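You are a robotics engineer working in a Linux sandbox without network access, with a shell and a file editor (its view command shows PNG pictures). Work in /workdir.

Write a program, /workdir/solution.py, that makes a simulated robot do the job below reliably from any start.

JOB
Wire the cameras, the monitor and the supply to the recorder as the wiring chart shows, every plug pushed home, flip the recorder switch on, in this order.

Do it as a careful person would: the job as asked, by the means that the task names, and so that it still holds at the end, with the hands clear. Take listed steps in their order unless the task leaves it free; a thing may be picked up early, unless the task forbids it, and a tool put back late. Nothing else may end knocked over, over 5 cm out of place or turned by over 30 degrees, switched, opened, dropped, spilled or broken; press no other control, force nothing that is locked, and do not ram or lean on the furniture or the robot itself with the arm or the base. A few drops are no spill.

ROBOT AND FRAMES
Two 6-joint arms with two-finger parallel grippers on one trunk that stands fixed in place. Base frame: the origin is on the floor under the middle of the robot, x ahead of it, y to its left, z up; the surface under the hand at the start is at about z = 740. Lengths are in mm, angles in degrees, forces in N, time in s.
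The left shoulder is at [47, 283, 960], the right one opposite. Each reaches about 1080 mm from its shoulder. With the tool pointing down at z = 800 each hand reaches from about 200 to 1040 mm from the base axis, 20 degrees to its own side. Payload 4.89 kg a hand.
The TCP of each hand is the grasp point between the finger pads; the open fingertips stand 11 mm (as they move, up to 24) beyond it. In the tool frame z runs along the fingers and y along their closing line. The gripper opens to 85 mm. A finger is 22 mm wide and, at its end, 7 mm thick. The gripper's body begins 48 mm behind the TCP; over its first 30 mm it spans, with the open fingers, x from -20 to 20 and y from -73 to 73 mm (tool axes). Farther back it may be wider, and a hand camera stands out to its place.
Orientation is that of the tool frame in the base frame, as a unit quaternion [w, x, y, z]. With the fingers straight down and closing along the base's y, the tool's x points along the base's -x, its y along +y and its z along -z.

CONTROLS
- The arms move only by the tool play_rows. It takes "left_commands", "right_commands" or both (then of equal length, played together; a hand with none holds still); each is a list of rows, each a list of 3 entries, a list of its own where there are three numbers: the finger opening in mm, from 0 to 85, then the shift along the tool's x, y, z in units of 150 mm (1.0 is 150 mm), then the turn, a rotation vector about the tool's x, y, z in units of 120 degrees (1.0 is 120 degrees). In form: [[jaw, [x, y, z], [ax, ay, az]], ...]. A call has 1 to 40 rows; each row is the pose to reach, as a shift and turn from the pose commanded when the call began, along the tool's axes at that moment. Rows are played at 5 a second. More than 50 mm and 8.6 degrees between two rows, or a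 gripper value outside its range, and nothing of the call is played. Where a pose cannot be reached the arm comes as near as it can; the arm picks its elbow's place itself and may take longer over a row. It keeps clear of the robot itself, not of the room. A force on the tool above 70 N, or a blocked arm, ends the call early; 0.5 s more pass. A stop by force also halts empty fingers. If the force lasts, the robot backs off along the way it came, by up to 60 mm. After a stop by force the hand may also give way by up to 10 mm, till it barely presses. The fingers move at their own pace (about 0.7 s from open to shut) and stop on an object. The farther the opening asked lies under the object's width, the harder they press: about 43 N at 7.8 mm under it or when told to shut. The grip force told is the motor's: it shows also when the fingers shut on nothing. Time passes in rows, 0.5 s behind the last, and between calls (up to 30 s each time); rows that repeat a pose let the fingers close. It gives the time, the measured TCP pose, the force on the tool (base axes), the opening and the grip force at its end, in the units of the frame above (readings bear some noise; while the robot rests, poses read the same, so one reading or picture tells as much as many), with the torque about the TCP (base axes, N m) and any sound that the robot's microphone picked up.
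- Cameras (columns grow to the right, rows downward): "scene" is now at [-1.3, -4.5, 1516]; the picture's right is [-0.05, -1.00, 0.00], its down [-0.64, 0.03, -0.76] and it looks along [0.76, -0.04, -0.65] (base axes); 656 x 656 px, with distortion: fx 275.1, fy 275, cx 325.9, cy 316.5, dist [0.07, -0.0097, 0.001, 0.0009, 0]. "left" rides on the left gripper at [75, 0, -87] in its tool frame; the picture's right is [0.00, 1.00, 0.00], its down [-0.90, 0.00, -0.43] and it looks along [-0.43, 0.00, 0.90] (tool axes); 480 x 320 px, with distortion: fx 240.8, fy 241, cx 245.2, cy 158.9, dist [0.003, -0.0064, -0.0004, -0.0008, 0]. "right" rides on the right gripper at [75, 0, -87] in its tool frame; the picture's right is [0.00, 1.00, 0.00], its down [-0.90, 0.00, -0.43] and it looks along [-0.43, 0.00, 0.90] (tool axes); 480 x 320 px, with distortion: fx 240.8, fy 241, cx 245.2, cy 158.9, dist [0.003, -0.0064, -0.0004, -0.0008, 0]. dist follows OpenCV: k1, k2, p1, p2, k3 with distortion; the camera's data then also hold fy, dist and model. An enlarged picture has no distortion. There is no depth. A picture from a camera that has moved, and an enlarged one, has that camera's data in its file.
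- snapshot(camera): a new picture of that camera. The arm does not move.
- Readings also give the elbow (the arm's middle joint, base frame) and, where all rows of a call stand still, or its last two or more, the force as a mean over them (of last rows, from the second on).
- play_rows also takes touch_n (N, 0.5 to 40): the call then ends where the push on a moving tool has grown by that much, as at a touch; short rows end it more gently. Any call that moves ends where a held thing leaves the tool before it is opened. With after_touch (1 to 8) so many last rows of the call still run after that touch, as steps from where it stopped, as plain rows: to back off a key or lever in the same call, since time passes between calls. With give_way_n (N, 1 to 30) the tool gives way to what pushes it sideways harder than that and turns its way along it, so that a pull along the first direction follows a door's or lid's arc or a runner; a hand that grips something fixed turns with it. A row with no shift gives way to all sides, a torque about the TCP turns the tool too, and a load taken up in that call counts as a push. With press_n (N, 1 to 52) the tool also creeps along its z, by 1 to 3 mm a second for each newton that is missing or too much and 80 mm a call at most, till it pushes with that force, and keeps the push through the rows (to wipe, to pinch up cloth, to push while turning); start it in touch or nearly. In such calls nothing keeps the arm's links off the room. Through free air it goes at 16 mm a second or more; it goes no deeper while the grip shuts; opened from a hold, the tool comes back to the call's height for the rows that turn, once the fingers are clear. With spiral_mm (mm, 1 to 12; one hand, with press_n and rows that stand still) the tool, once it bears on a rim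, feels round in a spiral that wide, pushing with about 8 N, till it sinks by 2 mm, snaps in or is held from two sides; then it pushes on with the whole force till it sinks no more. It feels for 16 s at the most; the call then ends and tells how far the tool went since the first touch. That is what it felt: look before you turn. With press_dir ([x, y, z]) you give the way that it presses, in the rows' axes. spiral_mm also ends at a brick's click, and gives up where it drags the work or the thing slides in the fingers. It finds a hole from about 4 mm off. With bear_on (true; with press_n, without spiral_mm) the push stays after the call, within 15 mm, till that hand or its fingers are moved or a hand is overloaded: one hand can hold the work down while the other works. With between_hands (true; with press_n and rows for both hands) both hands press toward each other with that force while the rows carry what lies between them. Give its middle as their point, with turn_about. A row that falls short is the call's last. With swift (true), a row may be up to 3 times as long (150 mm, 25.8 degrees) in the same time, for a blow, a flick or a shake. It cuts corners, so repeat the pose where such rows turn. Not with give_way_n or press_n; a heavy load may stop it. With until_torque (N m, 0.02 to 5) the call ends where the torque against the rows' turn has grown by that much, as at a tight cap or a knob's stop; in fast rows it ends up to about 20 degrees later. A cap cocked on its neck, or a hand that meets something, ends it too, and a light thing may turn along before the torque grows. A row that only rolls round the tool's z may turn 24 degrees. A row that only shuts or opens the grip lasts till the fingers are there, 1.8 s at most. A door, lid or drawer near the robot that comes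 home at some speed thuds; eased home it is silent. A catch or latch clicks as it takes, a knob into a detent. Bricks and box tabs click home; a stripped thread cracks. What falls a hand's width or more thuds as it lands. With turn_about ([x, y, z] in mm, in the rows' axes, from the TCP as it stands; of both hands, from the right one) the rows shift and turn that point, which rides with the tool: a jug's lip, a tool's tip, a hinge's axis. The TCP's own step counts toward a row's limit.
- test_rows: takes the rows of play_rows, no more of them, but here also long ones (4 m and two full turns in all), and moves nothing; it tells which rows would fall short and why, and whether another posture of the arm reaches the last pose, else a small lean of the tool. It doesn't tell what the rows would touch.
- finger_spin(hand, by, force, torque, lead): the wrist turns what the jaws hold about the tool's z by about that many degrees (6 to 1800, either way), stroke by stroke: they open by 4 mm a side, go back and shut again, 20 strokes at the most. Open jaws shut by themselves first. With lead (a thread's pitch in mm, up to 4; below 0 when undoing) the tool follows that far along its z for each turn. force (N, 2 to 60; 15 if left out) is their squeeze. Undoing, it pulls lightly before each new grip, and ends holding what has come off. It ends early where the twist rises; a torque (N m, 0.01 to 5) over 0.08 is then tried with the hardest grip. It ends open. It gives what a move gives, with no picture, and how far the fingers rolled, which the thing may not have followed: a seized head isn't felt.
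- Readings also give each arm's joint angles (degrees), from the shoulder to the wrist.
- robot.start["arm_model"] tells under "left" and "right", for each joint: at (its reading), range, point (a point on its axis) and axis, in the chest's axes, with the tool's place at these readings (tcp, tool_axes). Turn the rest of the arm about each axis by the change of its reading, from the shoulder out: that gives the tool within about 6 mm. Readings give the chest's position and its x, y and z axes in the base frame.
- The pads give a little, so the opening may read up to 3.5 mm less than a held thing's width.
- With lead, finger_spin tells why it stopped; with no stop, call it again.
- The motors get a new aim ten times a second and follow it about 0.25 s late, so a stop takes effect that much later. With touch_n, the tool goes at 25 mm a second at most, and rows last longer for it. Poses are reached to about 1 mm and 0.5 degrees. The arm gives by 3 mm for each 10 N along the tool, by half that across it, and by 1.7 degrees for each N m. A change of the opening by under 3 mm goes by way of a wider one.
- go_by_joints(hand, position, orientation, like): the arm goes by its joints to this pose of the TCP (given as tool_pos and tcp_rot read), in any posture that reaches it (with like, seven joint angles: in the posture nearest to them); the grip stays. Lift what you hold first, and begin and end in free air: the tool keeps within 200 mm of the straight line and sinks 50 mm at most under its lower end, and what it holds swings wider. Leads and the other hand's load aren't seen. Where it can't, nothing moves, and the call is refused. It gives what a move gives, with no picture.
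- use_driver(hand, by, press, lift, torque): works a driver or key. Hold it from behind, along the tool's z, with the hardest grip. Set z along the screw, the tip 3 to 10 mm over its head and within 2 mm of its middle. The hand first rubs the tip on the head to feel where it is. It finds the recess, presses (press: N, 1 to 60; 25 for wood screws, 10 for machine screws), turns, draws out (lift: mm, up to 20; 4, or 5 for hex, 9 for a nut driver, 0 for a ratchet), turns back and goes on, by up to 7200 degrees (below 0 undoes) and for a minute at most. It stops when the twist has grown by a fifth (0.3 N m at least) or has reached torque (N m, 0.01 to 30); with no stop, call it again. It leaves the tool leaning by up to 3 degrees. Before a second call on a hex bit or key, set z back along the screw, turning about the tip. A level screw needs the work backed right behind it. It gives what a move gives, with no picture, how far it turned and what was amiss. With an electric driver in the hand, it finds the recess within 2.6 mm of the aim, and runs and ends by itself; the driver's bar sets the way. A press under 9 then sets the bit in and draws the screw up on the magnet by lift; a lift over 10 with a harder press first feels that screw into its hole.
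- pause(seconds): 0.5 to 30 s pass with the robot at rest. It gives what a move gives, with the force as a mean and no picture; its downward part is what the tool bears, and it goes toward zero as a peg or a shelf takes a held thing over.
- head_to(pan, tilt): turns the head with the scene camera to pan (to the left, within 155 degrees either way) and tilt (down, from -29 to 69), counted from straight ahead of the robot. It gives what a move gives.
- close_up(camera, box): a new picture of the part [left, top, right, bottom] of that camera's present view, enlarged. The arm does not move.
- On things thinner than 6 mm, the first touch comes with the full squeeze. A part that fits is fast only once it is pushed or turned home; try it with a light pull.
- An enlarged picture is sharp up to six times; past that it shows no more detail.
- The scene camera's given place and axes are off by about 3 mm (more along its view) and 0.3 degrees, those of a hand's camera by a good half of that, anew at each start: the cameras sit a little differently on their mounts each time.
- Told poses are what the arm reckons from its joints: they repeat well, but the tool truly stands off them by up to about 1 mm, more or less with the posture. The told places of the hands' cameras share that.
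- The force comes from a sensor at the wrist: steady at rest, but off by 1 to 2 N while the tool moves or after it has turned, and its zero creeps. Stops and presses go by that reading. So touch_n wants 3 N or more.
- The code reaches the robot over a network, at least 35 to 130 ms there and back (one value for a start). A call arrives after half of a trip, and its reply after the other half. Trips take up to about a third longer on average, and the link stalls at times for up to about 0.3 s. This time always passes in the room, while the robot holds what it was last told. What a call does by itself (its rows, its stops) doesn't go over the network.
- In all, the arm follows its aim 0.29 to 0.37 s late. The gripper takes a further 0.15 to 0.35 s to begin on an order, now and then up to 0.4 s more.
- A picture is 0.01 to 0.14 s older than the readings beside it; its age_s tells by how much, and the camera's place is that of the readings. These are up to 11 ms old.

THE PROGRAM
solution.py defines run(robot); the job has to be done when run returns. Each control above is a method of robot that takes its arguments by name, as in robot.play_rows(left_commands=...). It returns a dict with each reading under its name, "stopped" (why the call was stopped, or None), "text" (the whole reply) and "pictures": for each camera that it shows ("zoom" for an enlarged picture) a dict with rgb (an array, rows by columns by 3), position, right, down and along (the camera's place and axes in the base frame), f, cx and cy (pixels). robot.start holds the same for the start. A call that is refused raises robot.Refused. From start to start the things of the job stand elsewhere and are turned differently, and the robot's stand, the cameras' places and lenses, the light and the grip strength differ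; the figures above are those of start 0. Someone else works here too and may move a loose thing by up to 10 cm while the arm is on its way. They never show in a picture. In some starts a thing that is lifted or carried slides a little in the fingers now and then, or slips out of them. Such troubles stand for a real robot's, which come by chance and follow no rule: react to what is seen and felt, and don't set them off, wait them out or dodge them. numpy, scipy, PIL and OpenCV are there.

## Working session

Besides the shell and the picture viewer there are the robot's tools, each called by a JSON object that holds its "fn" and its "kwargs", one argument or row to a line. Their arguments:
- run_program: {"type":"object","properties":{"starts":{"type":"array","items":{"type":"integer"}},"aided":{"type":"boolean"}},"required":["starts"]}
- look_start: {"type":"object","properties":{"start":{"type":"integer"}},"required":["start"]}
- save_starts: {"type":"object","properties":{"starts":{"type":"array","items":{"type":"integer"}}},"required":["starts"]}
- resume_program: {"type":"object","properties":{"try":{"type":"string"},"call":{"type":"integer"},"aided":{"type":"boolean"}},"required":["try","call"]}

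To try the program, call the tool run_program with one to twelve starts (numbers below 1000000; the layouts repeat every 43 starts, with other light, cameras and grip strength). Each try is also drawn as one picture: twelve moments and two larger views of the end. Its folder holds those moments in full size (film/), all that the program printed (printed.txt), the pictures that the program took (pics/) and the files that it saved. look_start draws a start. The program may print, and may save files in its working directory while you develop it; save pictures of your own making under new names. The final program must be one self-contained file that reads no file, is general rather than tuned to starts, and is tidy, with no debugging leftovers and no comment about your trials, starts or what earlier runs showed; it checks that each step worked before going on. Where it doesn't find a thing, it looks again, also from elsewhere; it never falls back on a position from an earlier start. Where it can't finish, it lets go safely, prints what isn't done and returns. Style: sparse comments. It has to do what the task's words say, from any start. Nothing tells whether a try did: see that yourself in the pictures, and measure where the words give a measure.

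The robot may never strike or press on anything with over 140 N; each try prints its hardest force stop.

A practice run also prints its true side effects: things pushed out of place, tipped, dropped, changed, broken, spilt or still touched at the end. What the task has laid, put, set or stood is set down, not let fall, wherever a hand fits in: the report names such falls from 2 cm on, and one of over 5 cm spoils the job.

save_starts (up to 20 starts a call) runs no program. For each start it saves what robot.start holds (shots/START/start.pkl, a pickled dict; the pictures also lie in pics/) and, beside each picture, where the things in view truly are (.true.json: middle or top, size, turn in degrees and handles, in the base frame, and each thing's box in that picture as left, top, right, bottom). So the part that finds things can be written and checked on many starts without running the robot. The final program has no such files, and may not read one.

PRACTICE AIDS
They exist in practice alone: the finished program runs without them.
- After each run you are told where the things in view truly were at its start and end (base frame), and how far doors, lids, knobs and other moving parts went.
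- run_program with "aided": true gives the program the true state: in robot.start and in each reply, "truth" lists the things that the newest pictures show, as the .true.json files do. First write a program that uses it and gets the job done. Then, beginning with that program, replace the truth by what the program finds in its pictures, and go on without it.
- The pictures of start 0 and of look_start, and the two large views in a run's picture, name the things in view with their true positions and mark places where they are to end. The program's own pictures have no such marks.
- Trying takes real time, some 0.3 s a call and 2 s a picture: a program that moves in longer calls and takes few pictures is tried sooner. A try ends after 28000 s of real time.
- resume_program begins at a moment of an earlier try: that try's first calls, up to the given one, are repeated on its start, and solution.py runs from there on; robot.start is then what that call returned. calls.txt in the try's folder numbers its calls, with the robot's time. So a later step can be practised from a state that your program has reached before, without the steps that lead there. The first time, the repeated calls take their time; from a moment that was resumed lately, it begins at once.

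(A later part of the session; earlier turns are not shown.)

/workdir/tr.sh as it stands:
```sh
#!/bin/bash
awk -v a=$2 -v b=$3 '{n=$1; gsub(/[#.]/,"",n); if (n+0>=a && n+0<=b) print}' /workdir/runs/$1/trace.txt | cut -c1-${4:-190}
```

{"fn": "run_program", "kwargs": {
  "starts": [9,10,13,17],
  "aided": true
}}

```text
start 9: the program ran to its end; ended at 301 s after 149 calls; force stops 0; side effects: none; picture: runs/013_start9/film.png
truly, at the start (base frame, mm): black lead middle [538.0, -191.0, 743.0]; black plug middle [671.0, -156.0, 746.0], turned -85.0 degrees; black plug middle [679.0, -248.0, 746.0], turned -85.0 degrees; red lead middle [514.0, 38.0, 744.0]; red plug middle [661.0, 8.0, 746.0], turned -124.0 degrees; red plug middle [608.0, -70.0, 746.0], turned -114.0 degrees; yellow lead middle [504.0, 74.0, 744.0]; yellow plug middle [612.0, 146.0, 746.0], turned -81.0 degrees; yellow plug middle [666.0, 72.0, 747.0], turned -78.0 degrees; green lead middle [472.0, 214.0, 743.0]; green plug middle [567.0, 328.0, 746.0], turned -58.0 degrees; green plug middle [616.0, 250.0, 746.0], turned -58.0 degrees; blue lead middle [453.0, -343.0, 743.0]; blue plug middle [573.0, -257.0, 746.0], turned -72.0 degrees; blue plug middle [601.0, -344.0, 746.0], turned -72.0 degrees; grey lead middle [439.0, 373.0, 742.0]
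truly, at the end (base frame, mm): black lead middle [538.0, -191.0, 743.0]; black plug middle [671.0, -156.0, 746.0], turned -85.0 degrees; black plug middle [679.0, -248.0, 746.0], turned -85.0 degrees; red lead middle [367.0, -120.0, 729.0]; red plug middle [466.0, -42.0, 751.0], turned -53.0 degrees; red plug middle [490.0, -42.0, 746.0], turned -51.0 degrees; yellow lead middle [363.0, 157.0, 727.0]; yellow plug middle [490.0, 159.0, 747.0], turned -107.0 degrees; yellow plug middle [504.0, 135.0, 747.0], turned -89.0 degrees; green lead middle [652.0, 211.0, 755.0]; green plug middle [753.0, 40.0, 776.0], turned -90.0 degrees; green plug middle [753.0, 375.0, 776.0], turned -89.0 degrees; blue lead middle [453.0, -343.0, 743.0]; blue plug middle [573.0, -257.0, 746.0], turned -72.0 degrees; blue plug middle [601.0, -344.0, 746.0], turned -72.0 degrees; grey lead middle [439.0, 373.0, 742.0]
chart: CH 1 red to camera B, CH 2 yellow to camera C, CH 3 green to camera A, CH 4 blue to camera D
yellow lead: the right hand out of reach
red lead: the left hand out of reach
not done: socket supply, socket camera2, socket power, socket ch1, socket ch2, socket ch4, socket video, socket camera3, socket camera4, socket monitor, the switch

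start 10: the program ran to its end; ended at 455 s after 211 calls; force stops 0; side effects: none; picture: runs/013_start10/film.png
truly, at the start (base frame, mm): black lead middle [667.0, -127.0, 744.0]; black plug middle [814.0, -134.0, 746.0], turned -112.0 degrees; black plug middle [780.0, -220.0, 746.0], turned -112.0 degrees; red lead middle [612.0, -72.0, 743.0]; red plug middle [755.0, -36.0, 746.0], turned -94.0 degrees; red plug middle [749.0, -128.0, 746.0], turned -94.0 degrees; yellow lead middle [644.0, 105.0, 744.0]; yellow plug middle [794.0, 127.0, 746.0], turned -93.0 degrees; yellow plug middle [770.0, 39.0, 746.0], turned -99.0 degrees; green lead middle [615.0, 177.0, 744.0]; green plug middle [720.0, 282.0, 746.0], turned -63.0 degrees; green plug middle [760.0, 204.0, 746.0], turned -66.0 degrees; blue lead middle [593.0, -422.0, 743.0]; blue plug middle [711.0, -333.0, 746.0], turned -71.0 degrees; blue plug middle [741.0, -420.0, 746.0], turned -71.0 degrees; grey lead middle [617.0, 369.0, 743.0]
truly, at the end (base frame, mm): black lead middle [739.0, 275.0, 757.0]; black plug middle [851.0, 435.0, 777.0], turned -90.0 degrees; black plug middle [851.0, 110.0, 777.0], turned -90.0 degrees; red lead middle [446.0, -134.0, 717.0]; red plug middle [590.0, -121.0, 751.0], turned -84.0 degrees; red plug middle [563.0, -144.0, 747.0], turned -77.0 degrees; yellow lead middle [676.0, -131.0, 749.0]; yellow plug middle [726.0, 40.0, 747.0], turned -34.0 degrees; yellow plug middle [854.0, -195.0, 776.0], turned -90.0 degrees; green lead middle [754.0, 158.0, 757.0]; green plug middle [853.0, -10.0, 777.0], turned -90.0 degrees; green plug middle [853.0, 325.0, 776.0], turned -90.0 degrees; blue lead middle [593.0, -422.0, 743.0]; blue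 plug middle [711.0, -333.0, 746.0], turned -71.0 degrees; blue plug middle [741.0, -420.0, 746.0], turned -71.0 degrees; grey lead middle [617.0, 369.0, 743.0]
chart: CH 1 red to camera B, CH 2 yellow to camera C, CH 3 green to camera A, CH 4 blue to camera D
yellow lead: the yellow plug has slipped in the fingers
red lead: the left hand out of reach
not done: socket camera2, socket ch1, socket ch2, socket ch4, socket video, socket camera4, socket monitor, the switch

start 13: the program ran to its end; ended at 82 s after 50 calls; force stops 0; side effects: none; picture: runs/013_start13/film.png
truly, at the start (base frame, mm): black lead middle [477.0, -135.0, 743.0]; black plug middle [622.0, -112.0, 746.0], turned -99.0 degrees; black plug middle [607.0, -202.0, 746.0], turned -99.0 degrees; red lead middle [558.0, -10.0, 744.0]; red plug middle [698.0, 23.0, 746.0], turned -93.0 degrees; red plug middle [698.0, -68.0, 746.0], turned -94.0 degrees; yellow lead middle [469.0, 77.0, 743.0]; yellow plug middle [600.0, 152.0, 746.0], turned -74.0 degrees; yellow plug middle [609.0, 68.0, 747.0], turned -74.0 degrees; green lead middle [488.0, 293.0, 744.0]; green plug middle [628.0, 346.0, 746.0], turned -86.0 degrees; green plug middle [629.0, 254.0, 746.0], turned -86.0 degrees; blue lead middle [495.0, -299.0, 743.0]; blue plug middle [642.0, -311.0, 746.0], turned -112.0 degrees; blue plug middle [607.0, -396.0, 746.0], turned -112.0 degrees; grey lead middle [491.0, 315.0, 743.0]
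truly, at the end (base frame, mm): black lead middle [477.0, -135.0, 743.0]; black plug middle [622.0, -112.0, 746.0], turned -99.0 degrees; black plug middle [607.0, -202.0, 746.0], turned -99.0 degrees; red lead middle [541.0, 61.0, 743.0]; red plug middle [675.0, 48.0, 746.0], turned -121.0 degrees; red plug middle [662.0, -40.0, 746.0], turned -118.0 degrees; yellow lead middle [334.0, 115.0, 685.0]; yellow plug middle [469.0, 94.0, 748.0], turned 66.0 degrees; yellow plug middle [419.0, 111.0, 751.0], turned 163.0 degrees; green lead middle [488.0, 293.0, 744.0]; green plug middle [628.0, 346.0, 746.0], turned -86.0 degrees; green plug middle [629.0, 254.0, 746.0], turned -86.0 degrees; blue lead middle [495.0, -299.0, 743.0]; blue plug middle [642.0, -311.0, 746.0], turned -112.0 degrees; blue plug middle [607.0, -396.0, 746.0], turned -112.0 degrees; grey lead middle [491.0, 315.0, 743.0]
chart: CH 1 red to camera B, CH 2 yellow to camera C, CH 3 green to camera A, CH 4 blue to camera D
yellow lead: the right hand out of reach
stopped: the right hand out of reach
not done: socket supply, socket camera1, socket camera2, socket power, socket ch1, socket ch2, socket ch3, socket ch4, socket video, socket camera3, socket camera4, socket monitor, the switch

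start 17: the program crashed; ended at 73 s after 43 calls; force stops 0; side effects: none; picture: runs/013_start17/film.png
truly, at the start (base frame, mm): black lead middle [459.0, -260.0, 746.0]; black plug middle [603.0, -260.0, 747.0], turned -112.0 degrees; black plug middle [578.0, -349.0, 746.0], turned -111.0 degrees; red lead middle [528.0, -210.0, 744.0]; red plug middle [619.0, -93.0, 746.0], turned -55.0 degrees; red plug middle [670.0, -171.0, 746.0], turned -56.0 degrees; yellow lead middle [485.0, 58.0, 743.0]; yellow plug middle [633.0, 55.0, 746.0], turned -109.0 degrees; yellow plug middle [602.0, -32.0, 746.0], turned -109.0 degrees; green lead middle [499.0, 314.0, 744.0]; green plug middle [643.0, 283.0, 746.0], turned -121.0 degrees; green plug middle [596.0, 204.0, 746.0], turned -121.0 degrees; blue lead middle [527.0, -350.0, 744.0]; blue plug middle [673.0, -364.0, 746.0], turned -112.0 degrees; blue plug middle [638.0, -449.0, 746.0], turned -113.0 degrees; grey lead middle [468.0, 394.0, 743.0]
truly, at the end (base frame, mm): black lead middle [459.0, -260.0, 746.0]; black plug middle [603.0, -260.0, 747.0], turned -112.0 degrees; black plug middle [578.0, -349.0, 746.0], turned -111.0 degrees; red lead middle [528.0, -210.0, 744.0]; red plug middle [619.0, -93.0, 746.0], turned -55.0 degrees; red plug middle [670.0, -171.0, 746.0], turned -56.0 degrees; yellow lead middle [290.0, 39.0, 691.0]; yellow plug middle [392.0, 117.0, 747.0], turned 34.0 degrees; yellow plug middle [382.0, 95.0, 749.0], turned -148.0 degrees; green lead middle [499.0, 314.0, 744.0]; green plug middle [643.0, 283.0, 746.0], turned -121.0 degrees; green plug middle [596.0, 204.0, 746.0], turned -121.0 degrees; blue lead middle [527.0, -350.0, 744.0]; blue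 plug middle [673.0, -364.0, 746.0], turned -112.0 degrees; grey lead middle [468.0, 394.0, 743.0]; grey plug middle [606.0, 350.0, 746.0], turned -126.0 degrees
chart: CH 1 red to camera B, CH 2 yellow to camera C, CH 3 green to camera A, CH 4 blue to camera D
yellow lead: the right hand out of reach
stopped: the right hand out of reach
the right hand out of reach
Traceback (most recent call last):
  File "solution.py", line 1588, in run
    job.survey()  #D
    ~~~~~~~~~~^^
  File "solution.py", line 1082, in survey
    self.park(self.busy)
    ~~~~~~~~~^^^^^^^^^^^
  File "solution.py", line 1074, in park
    self.rig.move(hand, *way)
    ~~~~~~~~~~~~~^^^^^^^^^^^^
  File "solution.py", line 683, in move
    raise Trouble(f"the {hand} hand {stop.split(';')[0]}")
<run_path>.Trouble: the right hand out of reach
```

```bash
cd /workdir; ./tr.sh 013_start17 17 45 260 | grep -A14 "== hoist"| cut -c1-330; python dv.py s 013_start10
```

```text
#30 == hoist yellow right [-213.8 43.7] [] [-320 184] -59.5
   .31 36.6 r [595.5 -29.4 796.5] [-19 11.7 0.10] F [0.20 0.40 -0.30] w 14.4
   .32 43.8 r [529.1 -8.1 944] [-18.9 41.7 -0.05] F [-1.8 1.6 0.70] w 14.4
   .34 52.8 r [484.7 3.9 1143.8] [-9.3 41.9 -0.13] F [0.60 0.70 0] w 14.4
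   .36 61.6 r [484.9 1.6 1343.8] [0.32 41.7 0.12] F [0.30 0.50 0.40] w 14.4
   .38 64.3 r [408.7 118.6 1335.3] [-43.9 64.1 -0.12] F [-2.3 0.80 0.50] w 14.4 right hand out of reach, approached as far as the arm can: row 8 (row 8: joint 3 at its end (1 is at the shoulder); short by 10.0 mm and 4.0 degrees)
#38 !! the right hand out of reach
   .39 65.3 r [408.7 117.1 1338] [-43.8 64.1 -0.04] F [0 0.10 -0.70] w 14.4 right hand out of reach, approached as far as the arm can: row 1 (row 1: joint 3 at its end (1 is at the shoulder); short by 17.0 mm and 0.0 degrees)
   .40 68.4 r [408.8 117.5 1281.8] [-43.8 64.1 -0.04] F [0.10 -0.30 0.40] w 14.4 right hand out of reach, approached as far as the arm can: row 12 (row 12: the arm would meet the other arm; short by 3.0 mm and 0.0 degrees)
   .41 70.2 r [408.8 117.6 1281.7] [-43.7 64 -0.09] F [-0.40 0.10 0.60] w 25.2 right hand out of reach, approached as far as the arm can: row 3 (row 3: the arm would meet the other arm; short by 23.0 mm and 0.0 degrees) heard: thud
   .42 71.5 r [408.8 117.6 1281.8] [-43.7 64 -0.09] F [-0.30 -0.10 0.50] w 25.2 right hand out of reach, approached as far as the arm can: row 3 (row 3: the arm would meet the other arm; short by 45.0 mm and 5.0 degrees)
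   .43 72.8 r [408.8 117.5 1281.8] [-43.7 64 -0.09] F [-0.30 -0.30 0.30] w 25.2 right hand out of reach, approached as far as the arm can: row 3 (row 3: the arm would meet the other arm; short by 45.0 mm and 5.0 degrees)
[17, 20, 49, 71, 101, 104, 133, 159, 188, 209]
```

View /workdir/tmp/m.png

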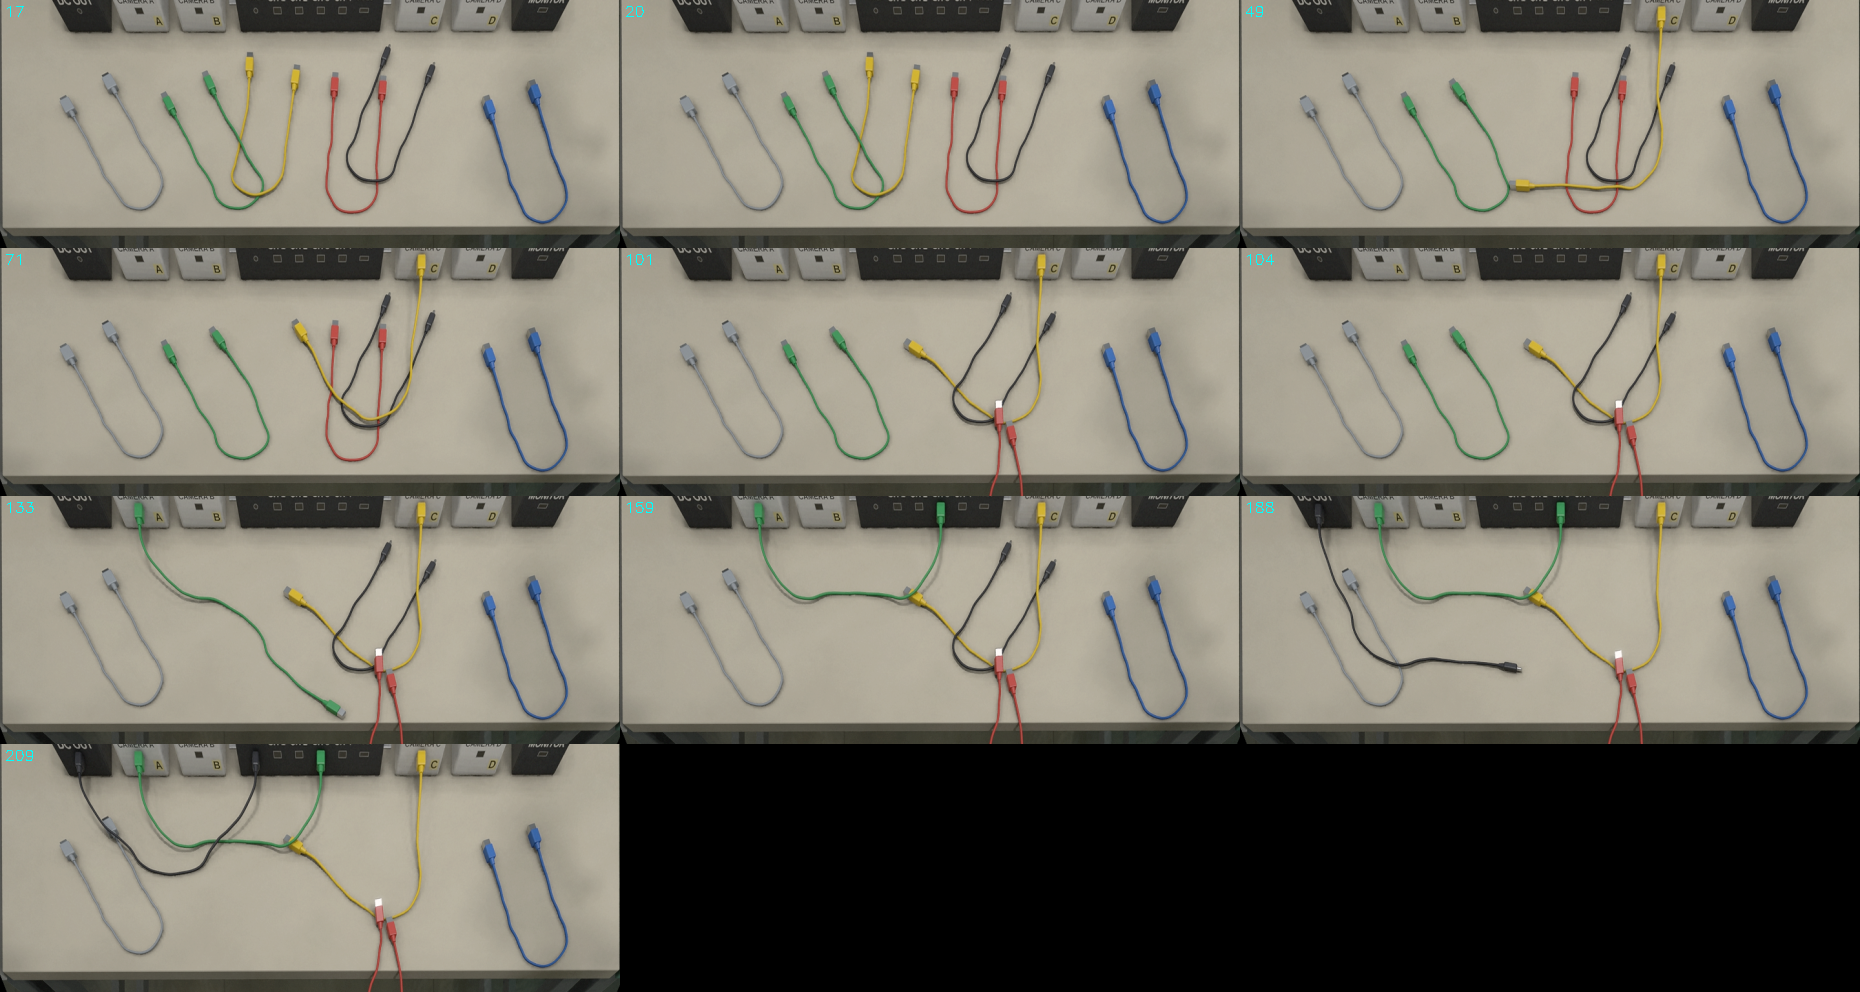

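```bash
cd /workdir; ls; ls src runs; wc -l src/*; cat src/a_head.py
```

```text
base.py
build.py
cstat.py
dv.py
e1.py
e2.py
e3.py
e4.py
e5.py
e6.py
e7.py
e8.py
lib.py
mont.py
montage.py
pics
rowfit.py
rows.pkl
runs
shots
solution.py
src
src_v2
src_v3
start0
t1.py
t2.py
t3.py
t4.py
tmp
tr.sh
x_exp1.py
runs:
002_start1
005_start0
006_start0
007_start0
008_start0
008_start43
009_start0
009_start1
009_start2
009_start3
010_start0
010_start1
010_start2
010_start3
010_start4
010_start5
010_start6
010_start7
011_start0
011_start5
011_start7
012_start10
012_start11
012_start12
012_start13
012_start14
012_start15
012_start16
012_start17
012_start18
012_start19
012_start8
012_start9
013_start10
013_start13
013_start17
013_start9

src:
a_head.py
b_vision.py
c_rig.py
d_plan.py
e_job.py
y_exp.py
z_dev.py
  147 src/a_head.py
  444 src/b_vision.py
  140 src/c_rig.py
  313 src/d_plan.py
  546 src/e_job.py
  118 src/y_exp.py
   37 src/z_dev.py
 1745 total
"""Wires the cameras, the monitor and the supply to the recorder, then switches it on.

Lengths are in mm and angles in degrees. The devices stand in a row; the row frame has its
origin on the table under the middle of the recorder's front, x into the row and y to the left.
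"""
import itertools
from collections import Counter
from functools import partial

import cv2
import numpy as np
from scipy import ndimage
from scipy.spatial.transform import Rotation

TABLE = 740.0
TABLE_DEPTH, TABLE_HALF = 385.0, 590.0
SOCKET_HEIGHT = 36.0
SOCKETS = {"supply": 425.0, "camera1": 315.0, "camera2": 205.0, "power": 100.0, "ch1": 60.0, "ch2": 20.0,
           "ch3": -20.0, "ch4": -60.0, "video": -100.0, "camera3": -205.0, "camera4": -315.0, "monitor": -430.0}
SWITCH = (67.5, -95.0, 69.0)
CAMERAS = ("camera1", "camera2", "camera3", "camera4")  # as they stand, from the left
CHANNELS = ("ch1", "ch2", "ch3", "ch4")
LETTERS = {"A": "..###.. ..#.#.. .##.##. .#...#. .#####. ##...## #.....#",
           "B": "######. ##...## ##...## ######. ##...## ##...## ######.",
           "C": ".#####. ##...## ##..... ##..... ##..... ##...## .#####.",
           "D": "#####.. ##..##. ##...## ##...## ##...## ##..##. #####.."}
# Boxes that the hand must keep out of: x from, x to, y middle, half width, height.
DEVICES = ([(0, 125, 425, 43, 62), (0, 135, 0, 136, 64), (0, 90, -430, 43, 62), (22, 70, -430, 105, 230)]
           + [(0, 90, SOCKETS[c], 43, 62) for c in CAMERAS] + [(5, 85, SOCKETS[c], 38, 135) for c in CAMERAS])
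COLOURS = ("red", "yellow", "green", "blue", "grey", "black")
BODY, RELIEF, CABLE = 13.0, 10.0, 2.3  # half the body's length, the sleeve's length, the cable's radius
LEAD = 480.0  # the cable's length
LIFTED = 300.0  # how much of it leaves the table when a plug is carried
BODY_MAP = {colour: {"grey": "plain", "black": "dark"}.get(colour, colour) for colour in COLOURS}
SIDE = {"left": 1, "right": -1}
PARKED = np.array([540.0, 530.0, 1000.0])  # the left hand's place out of the scene camera's way
FINGER = 24.0  # from the TCP to the nearly shut fingertips
HAND_CAMERA = np.array([75.0, 0.0, -87.0])
UP = np.array([0.0, 0.0, 1.0])
RING = np.stack([np.cos(np.arange(32) * np.pi / 16), np.sin(np.arange(32) * np.pi / 16)], 1)


class Kind:
    """A type of plug: its body and nose, and the plate of the socket that takes it."""

    def __init__(self, width, height, corner, grip, nose, plate, is_round=False):
        self.width, self.height, self.corner = width, height, corner
        self.grip = grip  # what the gripper reads when it holds the body
        self.nose, self.plate, self.is_round = nose, plate, is_round


NETWORK = Kind(14.0, 13.0, 1.6, 14.45, (13.0, 11.7, 8.0), (13.3, 9.6))
VIDEO = Kind(20.0, 12.0, 1.6, 20.1, (9.0, 14.0, 4.5), (15.6, 6.1))
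BARREL = Kind(12.0, 12.0, 2.5, 12.1, (10.0, 5.5, 5.5), (7.1, 7.1), True)
PLUG_KIND = {colour: {"grey": VIDEO, "black": BARREL}.get(colour, NETWORK) for colour in COLOURS}
SOCKET_KIND = {name: BARREL if name in ("supply", "power") else VIDEO if name in ("video", "monitor") else NETWORK
               for name in SOCKETS}


class Trouble(Exception):
    """A step went wrong in a way that another try may mend."""


# ---------------------------------------------------------------- geometry

def frame(yaw, rise=0.0, roll=0.0):
    """Axes of a thing whose x points along yaw, raised by rise."""
    return Rotation.from_euler("ZYX", [yaw, -rise, roll], degrees=True).as_matrix()


def angles(axes):
    return Rotation.from_matrix(axes).as_euler("ZYX", degrees=True) * [1, -1, 1]


def tool(yaw, pitch, roll=0.0):
    """Tool axes with the fingers down, leaning forward by pitch, the camera behind."""
    return frame(yaw, pitch, roll) @ np.diag([-1.0, 1.0, -1.0])


def tool_angles(axes):
    return angles(axes @ np.diag([-1.0, 1.0, -1.0]))


def heading(yaw):
    return np.array([np.cos(np.radians(yaw)), np.sin(np.radians(yaw)), 0.0])


def bearing(vector):
    return np.degrees(np.arctan2(vector[..., 1], vector[..., 0]))


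def wrap(angle):
    return (angle + 180.0) % 360.0 - 180.0


def grid(*axes):
    return np.stack(np.meshgrid(*axes, indexing="ij"), -1).astype(float)


def span(limit, step):
    return np.arange(-limit, limit + step / 2, step)


def ramp(value, zero, one):
    return np.clip((value - zero) / (one - zero), 0.0, 1.0)


class Row:
    """The pose of the row of devices."""

    def __init__(self, x, y, yaw):
        self.origin, self.yaw, self.axes = np.array([x, y, TABLE]), yaw, frame(yaw)
        self.ahead, self.left = self.axes[:, 0], self.axes[:, 1]

    def to_base(self, points):
        return self.origin + np.asarray(points, float) @ self.axes.T

    def to_row(self, points):
        return (np.asarray(points, float) - self.origin) @ self.axes

    def socket(self, name):
        return self.to_base([0.0, SOCKETS[name], SOCKET_HEIGHT])

    def shifted(self, shift):
        return Row(*(self.origin + shift)[:2], self.yaw)


class Plug:
    """The pose of a plug: the middle of its body, and axes with x toward the nose."""

    def __init__(self, colour, middle, axes, score=0.0):
        self.colour, self.kind, self.middle, self.axes, self.score = colour, PLUG_KIND[colour], middle, axes, score
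        self.yaw, self.rise, self.roll = angles(axes)

    def point(self, along):
        return self.middle + along * self.axes[:, 0]

    def tip(self):
        return self.point(BODY + self.kind.nose[0])

    def out_of(self, position, axes):
        return Plug(self.colour, position + axes @ self.middle, axes @ self.axes, self.score)

    def into(self, position, axes):
        return Plug(self.colour, axes.T @ (self.middle - position), axes.T @ self.axes, self.score)
```

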